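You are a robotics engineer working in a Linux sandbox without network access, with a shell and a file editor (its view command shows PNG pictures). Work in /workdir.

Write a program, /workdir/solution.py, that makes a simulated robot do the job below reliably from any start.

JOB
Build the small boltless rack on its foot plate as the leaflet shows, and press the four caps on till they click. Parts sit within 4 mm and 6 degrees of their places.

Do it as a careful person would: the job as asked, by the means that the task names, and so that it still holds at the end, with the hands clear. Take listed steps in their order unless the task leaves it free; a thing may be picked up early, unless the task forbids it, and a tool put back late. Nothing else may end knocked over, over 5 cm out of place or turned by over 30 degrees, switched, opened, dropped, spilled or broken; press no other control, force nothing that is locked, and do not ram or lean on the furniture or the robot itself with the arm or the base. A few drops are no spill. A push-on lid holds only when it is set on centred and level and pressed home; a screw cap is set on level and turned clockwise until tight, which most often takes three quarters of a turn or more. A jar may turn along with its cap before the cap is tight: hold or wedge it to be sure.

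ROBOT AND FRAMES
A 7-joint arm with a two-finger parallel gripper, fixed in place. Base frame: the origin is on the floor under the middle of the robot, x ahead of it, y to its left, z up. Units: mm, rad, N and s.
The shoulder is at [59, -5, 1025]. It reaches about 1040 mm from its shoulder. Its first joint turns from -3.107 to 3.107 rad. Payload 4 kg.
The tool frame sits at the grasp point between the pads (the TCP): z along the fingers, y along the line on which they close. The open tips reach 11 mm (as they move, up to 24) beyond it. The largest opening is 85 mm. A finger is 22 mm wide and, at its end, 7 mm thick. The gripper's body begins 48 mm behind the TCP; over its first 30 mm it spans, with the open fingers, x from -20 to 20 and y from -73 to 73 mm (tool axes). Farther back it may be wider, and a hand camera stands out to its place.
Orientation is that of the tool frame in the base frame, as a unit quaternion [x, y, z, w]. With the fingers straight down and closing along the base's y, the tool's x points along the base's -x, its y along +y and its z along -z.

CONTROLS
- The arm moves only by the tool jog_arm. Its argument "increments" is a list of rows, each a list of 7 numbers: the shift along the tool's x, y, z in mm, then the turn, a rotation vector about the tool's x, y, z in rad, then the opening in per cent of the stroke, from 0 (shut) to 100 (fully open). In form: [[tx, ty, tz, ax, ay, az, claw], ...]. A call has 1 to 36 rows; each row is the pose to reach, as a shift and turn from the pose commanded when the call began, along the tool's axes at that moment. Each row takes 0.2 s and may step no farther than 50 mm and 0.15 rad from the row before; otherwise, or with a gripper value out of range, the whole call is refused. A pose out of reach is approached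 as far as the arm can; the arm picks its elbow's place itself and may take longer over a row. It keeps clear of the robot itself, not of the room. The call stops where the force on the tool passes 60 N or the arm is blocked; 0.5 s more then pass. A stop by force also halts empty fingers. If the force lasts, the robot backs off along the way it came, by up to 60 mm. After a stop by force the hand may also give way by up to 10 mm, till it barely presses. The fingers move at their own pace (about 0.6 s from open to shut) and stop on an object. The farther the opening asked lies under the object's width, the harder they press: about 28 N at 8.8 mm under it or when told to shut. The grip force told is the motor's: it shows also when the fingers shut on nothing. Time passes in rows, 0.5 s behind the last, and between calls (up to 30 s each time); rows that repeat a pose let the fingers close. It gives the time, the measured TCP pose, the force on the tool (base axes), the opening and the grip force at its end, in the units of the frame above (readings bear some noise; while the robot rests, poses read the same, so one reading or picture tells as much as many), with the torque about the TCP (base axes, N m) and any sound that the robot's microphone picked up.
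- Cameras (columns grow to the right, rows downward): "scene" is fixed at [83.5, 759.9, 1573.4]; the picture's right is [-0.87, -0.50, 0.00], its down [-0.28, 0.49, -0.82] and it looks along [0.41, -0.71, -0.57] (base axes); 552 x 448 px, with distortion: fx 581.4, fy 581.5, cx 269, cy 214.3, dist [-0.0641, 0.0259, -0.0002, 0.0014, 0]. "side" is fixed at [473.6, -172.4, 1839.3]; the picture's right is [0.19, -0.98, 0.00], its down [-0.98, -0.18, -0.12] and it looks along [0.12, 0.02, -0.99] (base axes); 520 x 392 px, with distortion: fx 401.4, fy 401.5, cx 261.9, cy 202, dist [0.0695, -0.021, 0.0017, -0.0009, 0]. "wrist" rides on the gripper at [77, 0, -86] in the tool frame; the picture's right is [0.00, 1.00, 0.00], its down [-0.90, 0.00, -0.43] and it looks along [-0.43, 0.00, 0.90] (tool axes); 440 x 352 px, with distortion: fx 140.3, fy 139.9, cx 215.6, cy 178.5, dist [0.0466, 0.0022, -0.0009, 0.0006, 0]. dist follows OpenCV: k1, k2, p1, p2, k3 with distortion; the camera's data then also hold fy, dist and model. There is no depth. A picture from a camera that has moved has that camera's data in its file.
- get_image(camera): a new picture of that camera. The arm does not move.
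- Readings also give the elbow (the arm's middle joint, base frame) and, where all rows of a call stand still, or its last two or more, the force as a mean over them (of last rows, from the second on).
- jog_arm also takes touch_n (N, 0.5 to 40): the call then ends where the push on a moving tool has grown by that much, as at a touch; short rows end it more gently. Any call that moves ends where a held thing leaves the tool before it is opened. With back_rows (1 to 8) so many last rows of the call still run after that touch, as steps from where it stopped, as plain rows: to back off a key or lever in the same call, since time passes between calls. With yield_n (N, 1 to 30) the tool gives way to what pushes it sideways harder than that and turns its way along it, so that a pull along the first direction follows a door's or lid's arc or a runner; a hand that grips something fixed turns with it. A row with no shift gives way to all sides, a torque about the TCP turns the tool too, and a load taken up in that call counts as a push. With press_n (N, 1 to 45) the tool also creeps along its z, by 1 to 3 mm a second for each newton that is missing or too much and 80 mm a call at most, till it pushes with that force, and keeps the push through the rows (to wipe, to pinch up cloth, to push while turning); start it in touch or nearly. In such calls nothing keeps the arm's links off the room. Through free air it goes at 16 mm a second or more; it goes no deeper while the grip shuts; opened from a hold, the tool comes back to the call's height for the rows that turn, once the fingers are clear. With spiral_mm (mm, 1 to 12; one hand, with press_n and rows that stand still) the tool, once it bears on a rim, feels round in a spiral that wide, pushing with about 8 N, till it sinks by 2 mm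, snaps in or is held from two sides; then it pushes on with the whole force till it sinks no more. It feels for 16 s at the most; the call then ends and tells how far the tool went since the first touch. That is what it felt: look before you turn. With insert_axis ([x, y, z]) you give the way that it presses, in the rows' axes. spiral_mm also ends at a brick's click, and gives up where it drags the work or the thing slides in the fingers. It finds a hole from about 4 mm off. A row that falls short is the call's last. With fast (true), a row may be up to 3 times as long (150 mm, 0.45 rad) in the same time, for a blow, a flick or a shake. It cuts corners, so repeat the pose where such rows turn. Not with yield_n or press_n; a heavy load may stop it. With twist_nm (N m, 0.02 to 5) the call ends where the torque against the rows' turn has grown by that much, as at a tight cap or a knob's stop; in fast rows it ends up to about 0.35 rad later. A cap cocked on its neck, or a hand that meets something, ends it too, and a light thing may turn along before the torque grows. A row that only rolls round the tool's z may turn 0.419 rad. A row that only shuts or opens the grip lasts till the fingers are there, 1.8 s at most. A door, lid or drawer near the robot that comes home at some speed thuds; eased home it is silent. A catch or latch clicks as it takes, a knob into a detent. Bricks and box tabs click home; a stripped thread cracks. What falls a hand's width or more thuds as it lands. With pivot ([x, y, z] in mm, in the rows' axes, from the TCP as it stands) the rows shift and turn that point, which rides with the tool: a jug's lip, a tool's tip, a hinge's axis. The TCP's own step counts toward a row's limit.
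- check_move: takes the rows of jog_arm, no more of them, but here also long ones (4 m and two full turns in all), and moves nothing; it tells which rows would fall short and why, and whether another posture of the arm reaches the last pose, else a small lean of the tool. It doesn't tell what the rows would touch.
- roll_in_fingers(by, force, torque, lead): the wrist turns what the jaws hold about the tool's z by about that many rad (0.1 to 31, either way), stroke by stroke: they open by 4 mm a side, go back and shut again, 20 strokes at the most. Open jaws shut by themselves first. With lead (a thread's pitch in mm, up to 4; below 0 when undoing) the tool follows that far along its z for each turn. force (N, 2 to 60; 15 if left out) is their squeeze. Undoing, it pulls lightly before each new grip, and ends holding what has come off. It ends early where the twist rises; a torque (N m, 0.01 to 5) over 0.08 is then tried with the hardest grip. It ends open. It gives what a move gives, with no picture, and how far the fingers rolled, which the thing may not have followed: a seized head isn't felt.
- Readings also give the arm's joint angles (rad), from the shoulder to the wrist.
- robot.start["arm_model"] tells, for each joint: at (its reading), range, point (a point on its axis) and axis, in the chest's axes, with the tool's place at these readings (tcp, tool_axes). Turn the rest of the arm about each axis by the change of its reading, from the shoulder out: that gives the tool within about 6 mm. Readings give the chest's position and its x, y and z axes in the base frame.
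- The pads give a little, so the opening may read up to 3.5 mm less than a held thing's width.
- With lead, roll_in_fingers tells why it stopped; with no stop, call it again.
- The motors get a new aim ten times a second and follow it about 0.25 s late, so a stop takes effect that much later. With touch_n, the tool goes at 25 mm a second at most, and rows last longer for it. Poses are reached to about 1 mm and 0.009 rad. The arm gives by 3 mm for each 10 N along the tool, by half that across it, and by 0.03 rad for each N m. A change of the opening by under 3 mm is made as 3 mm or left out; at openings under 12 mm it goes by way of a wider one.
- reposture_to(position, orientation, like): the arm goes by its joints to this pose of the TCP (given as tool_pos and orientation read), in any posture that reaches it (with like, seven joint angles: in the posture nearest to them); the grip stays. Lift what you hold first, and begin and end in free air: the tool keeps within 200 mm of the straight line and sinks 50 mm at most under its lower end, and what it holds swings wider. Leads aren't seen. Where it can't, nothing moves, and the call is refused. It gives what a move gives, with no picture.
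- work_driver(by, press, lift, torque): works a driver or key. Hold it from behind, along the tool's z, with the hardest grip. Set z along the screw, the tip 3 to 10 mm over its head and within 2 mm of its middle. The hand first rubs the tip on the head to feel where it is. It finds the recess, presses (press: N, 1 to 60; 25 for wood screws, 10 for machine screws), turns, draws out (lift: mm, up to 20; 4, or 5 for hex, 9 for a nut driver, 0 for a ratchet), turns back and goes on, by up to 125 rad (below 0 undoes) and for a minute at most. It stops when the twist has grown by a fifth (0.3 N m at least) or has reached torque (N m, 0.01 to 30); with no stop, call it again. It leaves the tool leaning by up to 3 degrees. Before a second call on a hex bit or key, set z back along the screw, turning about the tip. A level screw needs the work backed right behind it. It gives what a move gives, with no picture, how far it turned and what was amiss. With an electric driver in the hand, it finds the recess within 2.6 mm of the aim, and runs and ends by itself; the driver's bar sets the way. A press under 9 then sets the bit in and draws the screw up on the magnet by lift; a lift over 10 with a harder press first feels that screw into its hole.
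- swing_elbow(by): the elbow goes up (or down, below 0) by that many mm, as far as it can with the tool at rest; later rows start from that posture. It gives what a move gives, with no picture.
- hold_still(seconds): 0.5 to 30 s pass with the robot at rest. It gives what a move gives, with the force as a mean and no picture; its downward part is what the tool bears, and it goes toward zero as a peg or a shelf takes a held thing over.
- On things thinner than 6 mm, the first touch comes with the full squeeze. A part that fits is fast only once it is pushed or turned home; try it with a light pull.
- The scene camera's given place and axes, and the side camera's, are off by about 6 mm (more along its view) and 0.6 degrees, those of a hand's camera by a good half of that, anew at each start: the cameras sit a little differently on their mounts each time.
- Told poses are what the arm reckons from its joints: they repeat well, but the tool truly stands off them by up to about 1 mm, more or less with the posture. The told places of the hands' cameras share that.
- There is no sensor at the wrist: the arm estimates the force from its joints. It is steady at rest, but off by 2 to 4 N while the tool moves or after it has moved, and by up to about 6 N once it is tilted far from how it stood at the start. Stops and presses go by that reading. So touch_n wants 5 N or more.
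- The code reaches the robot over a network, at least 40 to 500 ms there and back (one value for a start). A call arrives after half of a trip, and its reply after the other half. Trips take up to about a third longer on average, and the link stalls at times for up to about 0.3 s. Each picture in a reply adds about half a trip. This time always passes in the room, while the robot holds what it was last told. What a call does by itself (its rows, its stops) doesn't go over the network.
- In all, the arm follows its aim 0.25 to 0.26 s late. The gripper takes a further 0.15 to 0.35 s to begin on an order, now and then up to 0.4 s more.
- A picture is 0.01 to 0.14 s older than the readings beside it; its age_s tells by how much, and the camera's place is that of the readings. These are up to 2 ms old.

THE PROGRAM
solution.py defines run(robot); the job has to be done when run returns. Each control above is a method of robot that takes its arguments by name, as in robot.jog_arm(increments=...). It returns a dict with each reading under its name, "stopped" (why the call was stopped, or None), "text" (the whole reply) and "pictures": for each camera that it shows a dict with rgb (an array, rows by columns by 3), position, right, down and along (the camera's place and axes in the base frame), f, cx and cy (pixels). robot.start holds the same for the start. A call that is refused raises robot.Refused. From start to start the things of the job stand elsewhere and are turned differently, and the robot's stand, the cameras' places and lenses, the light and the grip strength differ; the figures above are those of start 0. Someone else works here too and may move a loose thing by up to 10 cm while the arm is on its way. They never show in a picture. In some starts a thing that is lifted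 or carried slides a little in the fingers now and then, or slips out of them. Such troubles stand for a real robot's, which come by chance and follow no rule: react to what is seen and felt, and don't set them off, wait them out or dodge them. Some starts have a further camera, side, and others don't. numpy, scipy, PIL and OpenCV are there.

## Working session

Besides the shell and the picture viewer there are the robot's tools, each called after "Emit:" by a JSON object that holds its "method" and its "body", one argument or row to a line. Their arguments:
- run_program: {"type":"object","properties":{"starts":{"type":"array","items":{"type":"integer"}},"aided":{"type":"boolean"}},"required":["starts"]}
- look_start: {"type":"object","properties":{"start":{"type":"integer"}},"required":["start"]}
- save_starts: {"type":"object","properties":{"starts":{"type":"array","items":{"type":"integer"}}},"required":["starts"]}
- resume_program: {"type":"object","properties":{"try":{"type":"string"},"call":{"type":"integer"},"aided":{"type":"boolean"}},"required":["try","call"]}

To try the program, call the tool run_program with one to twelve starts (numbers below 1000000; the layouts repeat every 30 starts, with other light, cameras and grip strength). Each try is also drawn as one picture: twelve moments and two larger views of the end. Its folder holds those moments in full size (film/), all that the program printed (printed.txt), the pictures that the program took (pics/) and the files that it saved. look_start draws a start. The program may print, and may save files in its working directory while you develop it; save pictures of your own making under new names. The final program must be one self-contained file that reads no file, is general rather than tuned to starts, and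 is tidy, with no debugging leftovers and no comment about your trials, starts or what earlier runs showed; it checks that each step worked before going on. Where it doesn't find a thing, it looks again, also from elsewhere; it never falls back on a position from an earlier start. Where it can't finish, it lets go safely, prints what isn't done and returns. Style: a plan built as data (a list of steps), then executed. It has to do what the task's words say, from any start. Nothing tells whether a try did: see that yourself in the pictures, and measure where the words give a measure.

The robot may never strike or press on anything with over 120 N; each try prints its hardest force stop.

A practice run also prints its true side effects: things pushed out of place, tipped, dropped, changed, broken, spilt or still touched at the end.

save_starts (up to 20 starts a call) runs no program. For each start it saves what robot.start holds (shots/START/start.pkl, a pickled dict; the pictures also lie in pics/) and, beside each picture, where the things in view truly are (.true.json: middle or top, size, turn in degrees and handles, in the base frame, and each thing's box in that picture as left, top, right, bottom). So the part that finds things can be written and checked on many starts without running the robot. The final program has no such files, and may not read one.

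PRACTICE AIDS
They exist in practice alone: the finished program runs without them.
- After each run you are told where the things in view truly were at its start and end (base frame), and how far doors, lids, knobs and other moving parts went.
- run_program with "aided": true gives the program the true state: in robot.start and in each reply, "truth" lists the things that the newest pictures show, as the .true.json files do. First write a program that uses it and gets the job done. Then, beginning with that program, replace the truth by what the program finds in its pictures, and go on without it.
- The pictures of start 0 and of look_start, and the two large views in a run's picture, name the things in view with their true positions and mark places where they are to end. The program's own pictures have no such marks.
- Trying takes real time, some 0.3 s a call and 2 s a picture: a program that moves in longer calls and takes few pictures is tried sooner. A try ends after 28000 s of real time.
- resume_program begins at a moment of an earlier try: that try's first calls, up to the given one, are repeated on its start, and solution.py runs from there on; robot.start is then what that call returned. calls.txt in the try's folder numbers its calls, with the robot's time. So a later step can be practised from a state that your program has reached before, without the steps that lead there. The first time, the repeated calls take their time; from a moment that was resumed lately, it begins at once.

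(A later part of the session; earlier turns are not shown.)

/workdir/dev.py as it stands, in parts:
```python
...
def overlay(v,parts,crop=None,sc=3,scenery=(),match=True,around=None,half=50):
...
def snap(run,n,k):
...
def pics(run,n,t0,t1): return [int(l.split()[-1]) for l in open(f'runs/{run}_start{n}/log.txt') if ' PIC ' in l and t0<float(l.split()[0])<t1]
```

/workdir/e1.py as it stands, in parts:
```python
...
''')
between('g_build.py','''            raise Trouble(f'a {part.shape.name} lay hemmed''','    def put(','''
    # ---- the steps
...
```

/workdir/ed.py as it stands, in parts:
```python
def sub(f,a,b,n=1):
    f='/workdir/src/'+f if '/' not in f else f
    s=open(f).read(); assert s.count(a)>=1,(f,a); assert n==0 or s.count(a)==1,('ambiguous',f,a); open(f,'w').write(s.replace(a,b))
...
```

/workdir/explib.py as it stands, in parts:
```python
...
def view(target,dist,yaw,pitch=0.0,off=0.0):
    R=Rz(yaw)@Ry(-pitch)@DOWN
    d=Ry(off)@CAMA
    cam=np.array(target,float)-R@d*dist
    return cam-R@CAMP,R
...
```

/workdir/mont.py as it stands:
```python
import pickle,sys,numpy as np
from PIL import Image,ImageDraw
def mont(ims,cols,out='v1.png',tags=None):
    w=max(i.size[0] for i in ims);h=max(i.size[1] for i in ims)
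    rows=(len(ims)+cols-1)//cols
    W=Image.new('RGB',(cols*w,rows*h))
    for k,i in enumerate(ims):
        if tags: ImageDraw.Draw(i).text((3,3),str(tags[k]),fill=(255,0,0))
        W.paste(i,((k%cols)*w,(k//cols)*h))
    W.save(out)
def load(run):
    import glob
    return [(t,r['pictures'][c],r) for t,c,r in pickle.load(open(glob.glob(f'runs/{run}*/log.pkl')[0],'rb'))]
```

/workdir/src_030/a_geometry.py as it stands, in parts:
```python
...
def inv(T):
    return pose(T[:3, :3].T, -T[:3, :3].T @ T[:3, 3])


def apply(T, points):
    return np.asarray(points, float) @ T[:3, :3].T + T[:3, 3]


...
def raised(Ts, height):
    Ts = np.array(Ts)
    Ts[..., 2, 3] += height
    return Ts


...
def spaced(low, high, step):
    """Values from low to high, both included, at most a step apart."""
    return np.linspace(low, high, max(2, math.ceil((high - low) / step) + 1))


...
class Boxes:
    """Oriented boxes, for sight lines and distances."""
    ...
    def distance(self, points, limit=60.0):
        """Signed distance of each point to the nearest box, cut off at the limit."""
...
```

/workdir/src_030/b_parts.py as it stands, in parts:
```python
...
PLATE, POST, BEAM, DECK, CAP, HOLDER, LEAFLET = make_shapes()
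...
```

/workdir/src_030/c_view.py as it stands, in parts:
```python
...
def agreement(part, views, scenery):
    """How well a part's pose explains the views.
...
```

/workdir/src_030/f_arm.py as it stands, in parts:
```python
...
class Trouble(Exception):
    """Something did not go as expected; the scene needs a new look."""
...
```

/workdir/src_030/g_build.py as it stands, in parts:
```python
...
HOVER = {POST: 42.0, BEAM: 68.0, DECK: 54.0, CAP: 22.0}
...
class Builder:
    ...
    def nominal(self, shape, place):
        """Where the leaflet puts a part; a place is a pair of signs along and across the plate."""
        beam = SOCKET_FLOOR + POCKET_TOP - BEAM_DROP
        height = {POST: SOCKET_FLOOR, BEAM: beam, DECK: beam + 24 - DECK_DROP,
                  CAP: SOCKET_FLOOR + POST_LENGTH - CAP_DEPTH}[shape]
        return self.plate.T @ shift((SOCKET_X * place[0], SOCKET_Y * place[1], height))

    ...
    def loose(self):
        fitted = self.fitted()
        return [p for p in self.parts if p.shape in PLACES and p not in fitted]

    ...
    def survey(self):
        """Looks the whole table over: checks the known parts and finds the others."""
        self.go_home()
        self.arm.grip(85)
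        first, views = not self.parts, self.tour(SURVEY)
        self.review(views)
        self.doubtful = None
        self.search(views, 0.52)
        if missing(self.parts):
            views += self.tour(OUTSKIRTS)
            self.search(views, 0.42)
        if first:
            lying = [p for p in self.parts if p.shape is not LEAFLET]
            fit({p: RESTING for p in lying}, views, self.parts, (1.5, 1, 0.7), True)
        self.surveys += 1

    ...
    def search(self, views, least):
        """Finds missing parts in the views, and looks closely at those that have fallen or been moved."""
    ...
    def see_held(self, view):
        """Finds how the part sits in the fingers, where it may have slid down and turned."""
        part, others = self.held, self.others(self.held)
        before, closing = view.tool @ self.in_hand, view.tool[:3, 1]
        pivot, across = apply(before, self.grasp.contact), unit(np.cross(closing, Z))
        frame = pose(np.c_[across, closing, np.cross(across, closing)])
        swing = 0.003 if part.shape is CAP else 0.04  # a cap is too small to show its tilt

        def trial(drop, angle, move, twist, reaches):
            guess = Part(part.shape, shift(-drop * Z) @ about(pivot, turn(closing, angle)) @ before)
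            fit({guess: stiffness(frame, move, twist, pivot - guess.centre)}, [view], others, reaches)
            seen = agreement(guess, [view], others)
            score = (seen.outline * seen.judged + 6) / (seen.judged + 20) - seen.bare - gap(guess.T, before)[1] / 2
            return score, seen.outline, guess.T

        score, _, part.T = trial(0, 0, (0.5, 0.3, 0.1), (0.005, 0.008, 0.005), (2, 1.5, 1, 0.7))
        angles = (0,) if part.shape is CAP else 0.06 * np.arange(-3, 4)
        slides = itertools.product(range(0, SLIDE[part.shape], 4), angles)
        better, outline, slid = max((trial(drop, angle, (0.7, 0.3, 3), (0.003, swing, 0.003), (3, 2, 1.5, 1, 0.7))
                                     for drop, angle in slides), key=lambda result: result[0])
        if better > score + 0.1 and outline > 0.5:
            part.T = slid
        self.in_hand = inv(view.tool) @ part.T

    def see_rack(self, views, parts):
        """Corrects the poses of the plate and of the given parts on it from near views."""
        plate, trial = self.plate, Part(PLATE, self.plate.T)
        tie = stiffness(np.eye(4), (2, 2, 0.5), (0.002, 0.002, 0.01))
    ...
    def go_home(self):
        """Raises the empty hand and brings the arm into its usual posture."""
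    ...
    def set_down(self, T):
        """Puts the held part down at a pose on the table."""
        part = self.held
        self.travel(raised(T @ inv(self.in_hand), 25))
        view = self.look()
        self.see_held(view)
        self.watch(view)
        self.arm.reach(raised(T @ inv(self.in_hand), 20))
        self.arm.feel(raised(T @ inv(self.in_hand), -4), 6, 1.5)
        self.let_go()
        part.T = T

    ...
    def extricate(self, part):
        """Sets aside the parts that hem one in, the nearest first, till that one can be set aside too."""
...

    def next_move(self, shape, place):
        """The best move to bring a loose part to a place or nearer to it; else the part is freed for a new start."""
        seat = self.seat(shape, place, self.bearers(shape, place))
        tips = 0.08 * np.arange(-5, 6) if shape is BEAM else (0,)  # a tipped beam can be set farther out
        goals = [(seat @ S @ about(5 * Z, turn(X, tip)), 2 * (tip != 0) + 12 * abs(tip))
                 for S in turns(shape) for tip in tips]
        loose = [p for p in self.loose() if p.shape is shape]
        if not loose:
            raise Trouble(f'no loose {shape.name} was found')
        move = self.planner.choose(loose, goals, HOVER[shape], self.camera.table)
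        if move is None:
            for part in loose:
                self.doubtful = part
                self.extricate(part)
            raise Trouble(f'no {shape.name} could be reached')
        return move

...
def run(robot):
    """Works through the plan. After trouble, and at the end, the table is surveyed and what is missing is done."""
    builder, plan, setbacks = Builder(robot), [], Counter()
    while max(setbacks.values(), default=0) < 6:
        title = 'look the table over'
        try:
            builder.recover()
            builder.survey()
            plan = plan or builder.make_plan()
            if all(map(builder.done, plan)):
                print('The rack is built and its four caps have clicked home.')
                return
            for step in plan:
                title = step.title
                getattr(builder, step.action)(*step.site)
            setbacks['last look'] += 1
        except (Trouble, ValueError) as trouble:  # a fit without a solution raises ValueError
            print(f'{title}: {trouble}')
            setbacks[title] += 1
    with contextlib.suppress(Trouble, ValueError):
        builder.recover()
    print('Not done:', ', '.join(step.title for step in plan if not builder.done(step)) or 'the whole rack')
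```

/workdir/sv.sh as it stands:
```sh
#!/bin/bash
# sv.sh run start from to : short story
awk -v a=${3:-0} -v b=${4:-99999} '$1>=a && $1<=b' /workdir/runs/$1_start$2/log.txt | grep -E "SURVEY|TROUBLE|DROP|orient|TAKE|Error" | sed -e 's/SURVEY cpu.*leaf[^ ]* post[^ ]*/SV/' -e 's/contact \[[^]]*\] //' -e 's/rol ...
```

```bash
cd /workdir; cat > /tmp/v.py <<'EOF'
exec(open('/workdir/dev.py').read())
ks=pics('031',202,260,285); print(ks)
ims=[]
for k in ks[:4]:
    v,parts,held,s=snap('031',202,k)
    c=held.centre
    crop=(160,90,280,290)
    im=Image.fromarray(np.clip((v.rgb/255.)**0.8*255,0,255).astype('u1')).crop(crop).resize((360,600),Image.BICUBIC)
    ims+= [im, overlay(v,[p for p in parts if p.shape in (PLATE,) or p is held],crop,3,parts)]
W=Image.new('RGB',(360*4,1200))
for i,im in enumerate(ims): W.paste(im,(360*(i//2),600*(i%2)))
W.save('v1.png')
EOF
python /tmp/v.py
```

```text
[24, 25, 26, 27]
```

View /workdir/v1.png

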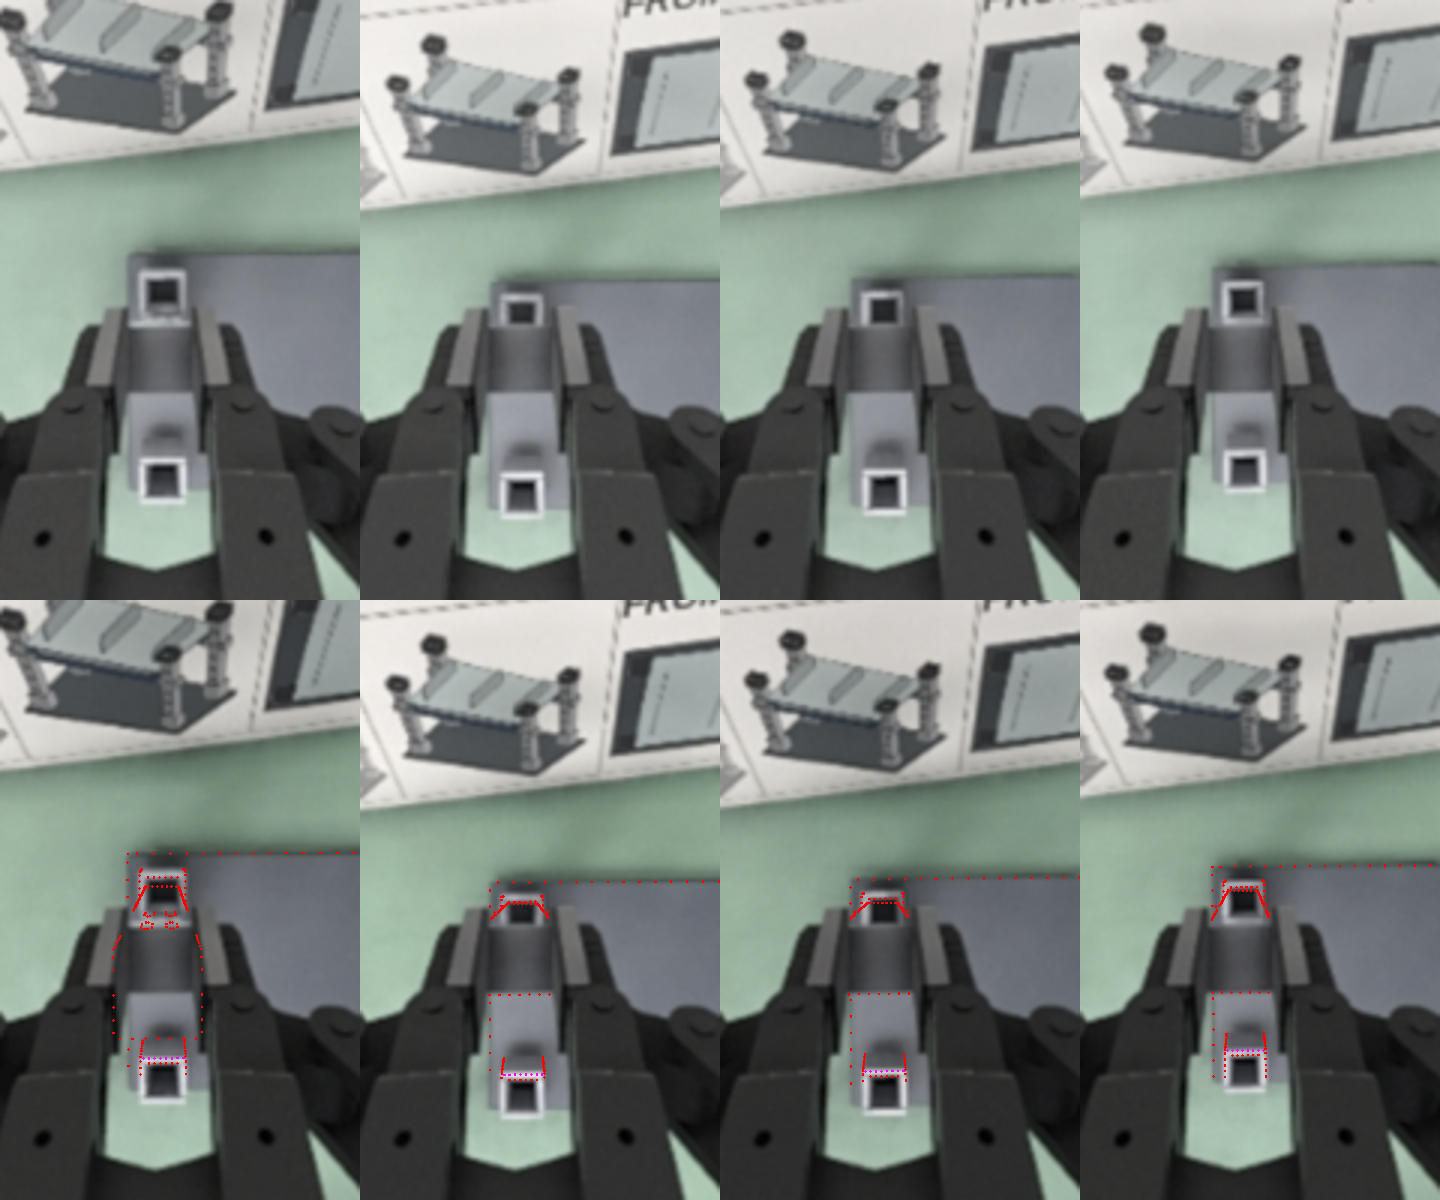

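```bash
cd /workdir; cat > t27.py <<'EOF'
import glob,re,collections,numpy as np
runs=sorted(f for f in glob.glob('runs/0[23]*_start*/log.txt'))
rows=[];low=[];cols=[]
for f in runs:
    L=open(f).read().split('\n')
    if any('DROP' in l for l in L): continue
    cur=None;shape=None
    for l in L:
        m=re.search(r'PUT (\w+)',l)
        if m: shape=m.group(1)
        m=re.search(r'TAKE \[(.*?)\] contact \[(.*?)\] close (\d) lean (\d+)/(\d+) roll ([\d.]+) open ([\d.]+) (\w+)',l)
        if m:
            c=[float(x) for x in m.group(1).split()];k=[float(x) for x in m.group(2).split()]
            cur=dict(f=f,t=l.split()[0],shape=shape,z=c[2],k=k,lean=int(m.group(4)),lean2=int(m.group(5)),final=m.group(8),out='ok',held=[]);rows.append(cur)
        m=re.search(r'held post .* fit \[(.*?)\] \[(.*?)\] \[(.*?)\]',l)
        if m and cur: cur['held'].append(([float(x) for x in m.group(1).split(',')],[float(x) for x in m.group(3).split()]))
        m=re.search(r'TROUBLE (.*)',l)
        if m and cur: cur['out']=m.group(1); cur=None
st=collections.defaultdict(lambda:[0,0])
for r in rows:
    key=(r['shape'],'lying' if r['shape']=='post' and r['z']<800 else '',r['k'][2] if r['shape']=='post' else abs(r['k'][0]))
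    st[key][0]+=1; st[key][1]+='fell' in r['out']
for k in sorted(st,key=str): print(k,st[k])
print()
for r in rows:
    if r['shape']=='post' and r['held']:
        cmin=min(h[1][1] for h in r['held']); slide=sum(h[0][2] for h in r['held'])
        cols.append(cmin)
        if cmin<0.35 or slide<-12: print(r['f'][5:17],r['t'],r['k'][2],r['lean2'],r['final'],'slide %.0f'%slide,[(h[1][0],h[1][1],int(h[1][2])) for h in r['held']][:4],r['out'][:30])
print(np.percentile(cols,[1,5,10,25,50]),len(cols))
EOF
python t27.py
```

```text
('beam', '', 0.0) [139, 4]
('beam', '', 30.0) [4, 0]
('beam', '', 60.0) [1, 0]
('cap', '', 0.0) [297, 11]
('deck', '', 0.0) [43, 1]
('deck', '', 85.3) [31, 0]
('post', '', 12.0) [1, 0]
('post', '', 136.0) [287, 15]
('post', 'lying', 136.0) [36, 4]
('post', 'lying', 148.0) [3, 0]
('post', 'lying', 50.0) [1, 0]
('post', 'lying', 8.5) [1, 0]
('post', 'lying', 80.0) [28, 1]
(None, '', 0.0) [5, 2]

021_start144 356.9 136.0 11 final slide -16 [(0.89, 0.92, 162), (0.86, 0.93, 170)] ok
021_start146 242.4 136.0 0 final slide -19 [(0.88, 0.92, 138), (0.85, 0.93, 144)] ok
028_start173 318.2 136.0 0 final slide -21 [(0.92, 0.88, 149), (0.9, 0.89, 149)] ok
030_start191 279.9 136.0 56 final slide 1 [(0.88, 0.26, 86)] ok
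031_start202 233.5 136.0 22 final slide -33 [(0.62, 0.0, 19), (0.51, 0.0, 20), (0.61, 0.1, 25), (0.5, 0.18, 25)] the post does not sit at its p
031_start203 251.3 136.0 0 final slide -18 [(0.87, 0.79, 137), (0.86, 0.78, 143)] ok
031_start203 309.4 136.0 0 final slide -22 [(0.68, 0.84, 137), (0.67, 0.85, 143)] ok
[0.51 0.6  0.69 0.77 0.85] 324
```

```bash
cd /workdir; cat > t28.py <<'EOF'
import glob,re,collections,numpy as np
D=collections.defaultdict(list)
for f in sorted(glob.glob('runs/0[23]*_start*/log.txt')):
    fin=False
    for l in open(f):
        if 'TAKE' in l: fin='final' in l
        if 'RECOVER' in l: fin=False
        m=re.search(r'held (\w+) .* fit \[(.*?)\] \[(.*?)\] \[(.*?)\]',l)
        if m and fin:
            a=[float(x) for x in m.group(4).split()]; D[m.group(1)].append((round(a[1]*a[2],1),a[0],f[5:17],l.split()[0]))
for k,v in D.items(): print(k,len(v),sorted(v)[:9])
EOF
python t28.py; grep -n "" runs/031_start202/calls.txt | sed -n '85,90p' | cut -c1-120
```

```text
post 339 [(0.0, 0.51, '031_start202', '270.2'), (0.0, 0.62, '031_start202', '265.1'), (2.5, 0.61, '031_start202', '275.8'), (4.6, 0.5, '031_start202', '278.8'), (22.2, 0.92, '022_start35/', '522.7'), (22.4, 0.88, '030_start191', '308.1'), (22.9, 0.82, '030_start185', '671.3'), (25.0, 0.93, '020_start125', '387.0'), (27.9, 0.53, '031_start202', '452.7')]
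beam 170 [(29.5, 0.01, '022_start53/', '1098.2'), (31.8, 0.04, '022_start53/', '1096.3'), (52.8, 0.94, '022_start35/', '827.0'), (53.1, 0.47, '022_start53/', '1105.9'), (56.3, 0.83, '031_start195', '738.7'), (57.4, 1.0, '030_start189', '329.7'), (58.0, 0.99, '021_start147', '428.7'), (59.4, 1.0, '030_start177', '334.6'), (60.8, 0.87, '026_start151', '876.3')]
deck 101 [(92.3, 0.64, '029_start182', '449.5'), (97.6, 0.67, '029_start183', '529.3'), (102.3, 0.71, '020_start122', '485.0'), (105.0, 0.68, '026_start153', '499.8'), (107.7, 0.66, '028_start164', '440.8'), (108.6, 0.65, '028_start164', '443.3'), (109.8, 0.7, '022_start44/', '444.6'), (111.0, 0.71, '022_start44/', '447.1'), (119.2, 0.69, '023_start59/', '874.8')]
cap 328 [(19.8, 0.54, '022_start53/', '1931.7'), (21.1, 0.28, '029_start178', '821.9'), (21.3, 0.29, '029_start178', '820.3'), (22.1, 0.46, '029_start178', '759.9'), (22.4, 0.59, '021_start146', '604.0'), (23.0, 0.37, '029_start178', '796.2'), (23.0, 0.46, '029_start178', '765.0'), (23.0, 0.52, '029_start178', '776.9'), (24.4, 0.55, '022_start44/', '1185.7')]
85:85 293.0 s get_image
86:86 296.9 s jog_arm
87:87 297.2 s get_image
88:88 300.4 s jog_arm
89:89 304.0 s jog_arm
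90:90 306.3 s jog_arm
```

```bash
cd /workdir; cat > /tmp/e.py <<'EOF'
exec(open('/workdir/ed.py').read())
sub('g_build.py','''"""Finds how the part sits in the fingers, where it may have slid down and turned."""''','''"""Finds how the part sits in the fingers, where it may have slid and turned; tells whether enough shows."""''')
sub('g_build.py','''        self.in_hand = inv(view.tool) @ part.T

    def see_rack''','''        self.in_hand = inv(view.tool) @ part.T
        seen = agreement(part, [view], others)
        return seen.colour * seen.judged > 10

    def see_rack''')
sub('g_build.py','''                self.see_held(view)
                self.see_rack([view], bearers)''','''                if not self.see_held(view):
                    raise Trouble(f'the {shape.name} has slid out of sight in the fingers')
                self.see_rack([view], bearers)''')
sub('g_build.py','''    def next_move(self, shape, place):''','''    def clear_way(self, shape, place):
        """Sets aside the loose parts that lie where a part would pass on its way down to a place."""
        way = Boxes([(raised(self.nominal(shape, place), h), shape.solid) for h in spaced(0, HOVER[shape], 12)])
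        for part in self.loose():
            if way.distance(apply(part.T, part.shape.points)).min() < 2:
                self.extricate(part)

    def next_move(self, shape, place):''')
sub('g_build.py','''                self.go_home()
            move = self.next_move''','''                self.go_home()
            self.clear_way(shape, place)
            move = self.next_move''')
sub('g_build.py','while max(setbacks.values(), default=0) < 6:','while max(setbacks.values(), default=0) < 10:')
EOF
python /tmp/e.py; ./build.sh; sed -n '70,74p' runs/031_start202/calls.txt
```

```text
built
70 262.9 s jog_arm
71 265.1 s jog_arm
72 265.5 s get_image
73 268.6 s jog_arm
74 270.2 s jog_arm
```

Emit:
{"method": "resume_program", "body": {
  "try": "031_start202",
  "call": 87
}}

```text
start 202: the program ran to its end; ended at 1836 s after 510 calls; force stops 0; side effects: none; picture: runs/032_start202/film.png
truly, at the start (base frame, mm): rack foot plate middle [768.0, -156.0, 761.0], turned 84.0 degrees; rack post middle [537.0, 96.0, 820.0], turned -134.0 degrees; rack post middle [559.0, 14.0, 820.0], turned -50.0 degrees; rack post middle [678.0, 255.0, 820.0], turned 36.0 degrees; rack post middle [634.0, 72.0, 750.0], turned 139.0 degrees; rack beam middle [517.0, -349.0, 752.0], turned 88.0 degrees; rack beam middle [592.0, -428.0, 752.0], turned -90.0 degrees; rack deck middle [787.0, -515.0, 758.0], turned -51.0 degrees; post cap middle [768.0, 333.0, 748.0], turned -71.0 degrees; post cap middle [614.0, 217.0, 748.0], turned -16.0 degrees; post cap middle [588.0, 168.0, 748.0], turned 97.0 degrees; post cap middle [661.0, 62.0, 748.0], turned 39.0 degrees
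truly, at the end (base frame, mm): rack foot plate middle [768.0, -156.0, 761.0], turned 84.0 degrees; rack post middle [814.0, -281.0, 832.0], turned 84.0 degrees; rack post middle [840.0, -43.0, 832.0], turned -96.0 degrees; rack post middle [721.0, -30.0, 832.0], turned 84.0 degrees; rack post middle [695.0, -268.0, 832.0], turned 84.0 degrees; rack beam middle [826.0, -163.0, 863.0], turned 84.0 degrees; rack beam middle [709.0, -149.0, 863.0], turned -96.0 degrees; rack deck middle [768.0, -156.0, 885.0], turned -96.0 degrees; post cap middle [721.0, -30.0, 908.0], turned -96.0 degrees; post cap middle [696.0, -267.0, 908.0], turned -96.0 degrees; post cap middle [840.0, -43.0, 908.0], turned -6.0 degrees; post cap middle [814.0, -281.0, 908.0], turned 84.0 degrees
stand post 2: the part fell out of the fingers
stand post 3: the part fell out of the fingers
stand post 4: the part fell out of the fingers
lay the deck on: the part fell out of the fingers
The rack is built and its four caps have clicked home.
```

```bash
cd /workdir; ./sv.sh 032 202 0 2000 170 | head -30
```

```text
 448.8 SV deck[788,-515,758] beam[518,-351,752] beam[593,-430,752] post[815,-282,832] post[868,-48,787]t109 post[635,70,749]t89 post[559,13,820] cap[588,166,748] cap[769,
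 448.8 TAKE [868,-48,787.] close 0 lean 26/45 stopover [700,400,750.]
 501.4 TAKE [559, 13,820.] close 0 lean 23/22 final
 525.8 TROUBLE the part fell out of the fingers
 620.9 SV deck[787,-515,758] beam[518,-350,752] beam[592,-429,752] post[815,-282,832] post[700,480,750]t89 post[634,70,749]t89 cap[588,166,748] cap[769,332,748]t3 cap[614
 620.9 TAKE [634, 70,749.] close 0 lean 45/45 final
 657.5 TROUBLE the part fell out of the fingers
 777.7 SV deck[787,-516,758] beam[518,-351,752] beam[593,-430,752] post[815,-282,832] post[700,479,750]t89 cap[588,166,748] cap[769,332,748]t3 cap[614,215,748] cap[662,61
 777.7 TAKE [696, 20,756.] close 1 lean 29/56 final
 841.1 TAKE [700,479,750.] close 0 lean 45/45 stopover [ 580,-220, 750.]
 891.3 TAKE [ 580,-140, 750.] close 0 lean 45/45 stopover [600,380,740.]
 925.8 TROUBLE the part fell out of the fingers
1053.3 SV deck[787,-516,758] beam[517,-351,752] beam[593,-430,752] post[815,-282,831] cap[588,166,748] cap[769,331,748]t3 cap[614,215,748] cap[662,60,748] post[841,-44,83
1053.3 TAKE [ 566,-127, 750.] close 0 lean 34/56 stopover [600,380,740.]
1127.0 TAKE [600,380,820.] close 0 lean 0/0 final
1170.6 TAKE [ 517,-351, 752.] close 1 lean 0/18 final
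1224.6 TAKE [ 593,-430, 752.] close 1 lean 0/0 final
1273.9 TAKE [ 787,-516, 758.] close 0 lean 22/22 roll 0.24 final
1299.0 TROUBLE the part fell out of the fingers
1415.3 SV beam[827,-163,863] beam[709,-151,863] post[815,-282,831] cap[588,166,748] cap[769,332,748]t3 cap[614,215,748] cap[662,60,748] post[840,-44,830] post[695,-270,83
1415.3 TAKE [ 685,-538, 758.] close 0 lean 34/34 final
1463.0 TAKE [662, 60,748.] close 0 lean 34/34 final
1511.0 TAKE [588,166,748.] close 0 lean 22/23 final
1561.1 TAKE [614,215,748.] close 1 lean 11/11 final
1607.9 TAKE [769,332,748.] close 1 lean 24/23 final
1835.2 SV beam[828,-164,863] beam[710,-151,863] post[815,-283,831] cap[842,-43,907] cap[721,-32,907] cap[697,-270,908] cap[816,-283,907] post[841,-44,830] post[697,-270,8
```

Emit:
{"method": "resume_program", "body": {
  "try": "031_start202",
  "call": 1
}}

```text
start 202: the program ran to its end; ended at 1609 s after 547 calls; force stops 0; side effects: none; picture: runs/033_start202/film.png
truly, at the start (base frame, mm): rack foot plate middle [768.0, -156.0, 761.0], turned 84.0 degrees; rack post middle [537.0, 96.0, 820.0], turned -134.0 degrees; rack post middle [559.0, 14.0, 820.0], turned -50.0 degrees; rack post middle [678.0, 255.0, 820.0], turned 36.0 degrees; rack post middle [634.0, 72.0, 750.0], turned 139.0 degrees; rack beam middle [517.0, -349.0, 752.0], turned 88.0 degrees; rack beam middle [592.0, -428.0, 752.0], turned -90.0 degrees; rack deck middle [787.0, -515.0, 758.0], turned -51.0 degrees; post cap middle [768.0, 333.0, 748.0], turned -71.0 degrees; post cap middle [614.0, 217.0, 748.0], turned -16.0 degrees; post cap middle [588.0, 168.0, 748.0], turned 97.0 degrees; post cap middle [661.0, 62.0, 748.0], turned 39.0 degrees
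truly, at the end (base frame, mm): rack foot plate middle [768.0, -156.0, 761.0], turned 84.0 degrees; rack post middle [814.0, -281.0, 832.0], turned 84.0 degrees; rack post middle [695.0, -268.0, 832.0], turned -96.0 degrees; rack post middle [840.0, -44.0, 832.0], turned 84.0 degrees; rack post middle [721.0, -30.0, 832.0], turned -96.0 degrees; rack beam middle [827.0, -163.0, 863.0], turned 84.0 degrees; rack beam middle [709.0, -149.0, 863.0], turned -96.0 degrees; rack deck middle [769.0, -156.0, 885.0], turned -96.0 degrees; post cap middle [721.0, -31.0, 908.0], turned 85.0 degrees; post cap middle [695.0, -268.0, 908.0], turned -96.0 degrees; post cap middle [840.0, -45.0, 908.0], turned -7.0 degrees; post cap middle [814.0, -281.0, 908.0], turned 84.0 degrees
stand post 2: the post has slid out of sight in the fingers
lay the deck on: the part fell out of the fingers
set cap 4 on: the part fell out of the fingers
set cap 4 on: the part fell out of the fingers
The rack is built and its four caps have clicked home.
```

```bash
cd /workdir; ./sv.sh 033 202 200 600 260 | head -8; cp -r src src_033; for n in 201 196; do echo == $n; ./sv.sh 031 $n 0 2000 230 | grep -B2 -A1 TROUBLE; done
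```

```text
 244.2 TAKE [679,254,820.] close 0 lean 23/22 final
 275.3 TROUBLE the post has slid out of sight in the fingers
 412.3 SV deck[787,-515,758] beam[517,-350,752] beam[592,-429,752] post[634,71,750]t89 post[815,-283,831] post[560,12,820] cap[587,166,748] cap[769,332,747]t3 cap[614,216,748] cap[661,60,748] post[590,379,820]
 412.3 TAKE [590,379,820.] close 0 lean 23/22 final
 462.8 TAKE [560, 12,820.] close 0 lean 11/11 final
 509.4 TAKE [634, 71,750.] close 0 lean 45/45 stopover [600,380,740.]
 559.5 TAKE [600,380,820.] close 0 lean 0/0 final
== 201
 91.5 SV deck[711,-407,758] beam[524,-391,752] beam[390,-263,752] post[623,371,820] post[426,23,820] post[492,355,820] post[563,336,820] cap[805,189,748] cap[379,-66,748] cap[419,317,748] cap[381,110,748]
 91.5 TAKE [563,336,820.] close 0 lean 0/0 final
 149.3 TROUBLE the part fell out of the fingers
 315.9 SV deck[711,-407,758] beam[524,-391,752] beam[390,-263,752] post[623,371,820] post[426,23,820] post[492,355,820] cap[805,189,748] cap[379,-66,748] cap[419,317,748] cap[381,110,748]
--
 396.1 TAKE [426, 23,820.] close 0 lean 0/0 final
 439.5 TAKE [623,371,820.] close 0 lean 0/0 final
 485.5 TROUBLE no loose post was found
 604.4 SV deck[712,-407,758] beam[525,-391,752] beam[390,-263,752] post[561,-218,831] post[665,30,832] post[681,-210,831] cap[805,189,748] cap[379,-66,748] cap[419,317,748] cap[381,110,748] post[764,-18,792]t57
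 604.4 TAKE [764,-18,792.] close 1 lean 8/56 stopover [460,480,740.]
 655.1 TAKE [460,480,820.] close 0 lean 0/0 final
 666.7 TROUBLE the post is not where it was
 786.9 SV deck[712,-407,758] beam[524,-391,752] beam[390,-263,752] post[561,-218,831] post[665,30,832] post[681,-210,831] cap[805,189,748] cap[379,-66,748] cap[419,317,749] cap[380,110,748] post[487,498,750]t90
 786.9 TAKE [487,498,750.] close 0 lean 0/0 stopover [520,529,750.]
 810.0 TROUBLE the part fell out of the fingers
 937.5 SV deck[711,-407,758] beam[524,-391,752] beam[390,-264,752] post[561,-218,831] post[665,29,832] post[681,-211,831] cap[805,189,748] cap[379,-66,748] cap[419,317,748] cap[381,110,748] post[487,491,750]t90
== 196
 529.0 TAKE [710,322,748.] close 1 lean 11/11 final
 571.8 TAKE [518,246,748.] close 1 lean 0/0 final
 594.6 TROUBLE the fingers did not close on the cap
 682.6 orient cap [562,191,748.] up 1.0 0.0/-27.1
```

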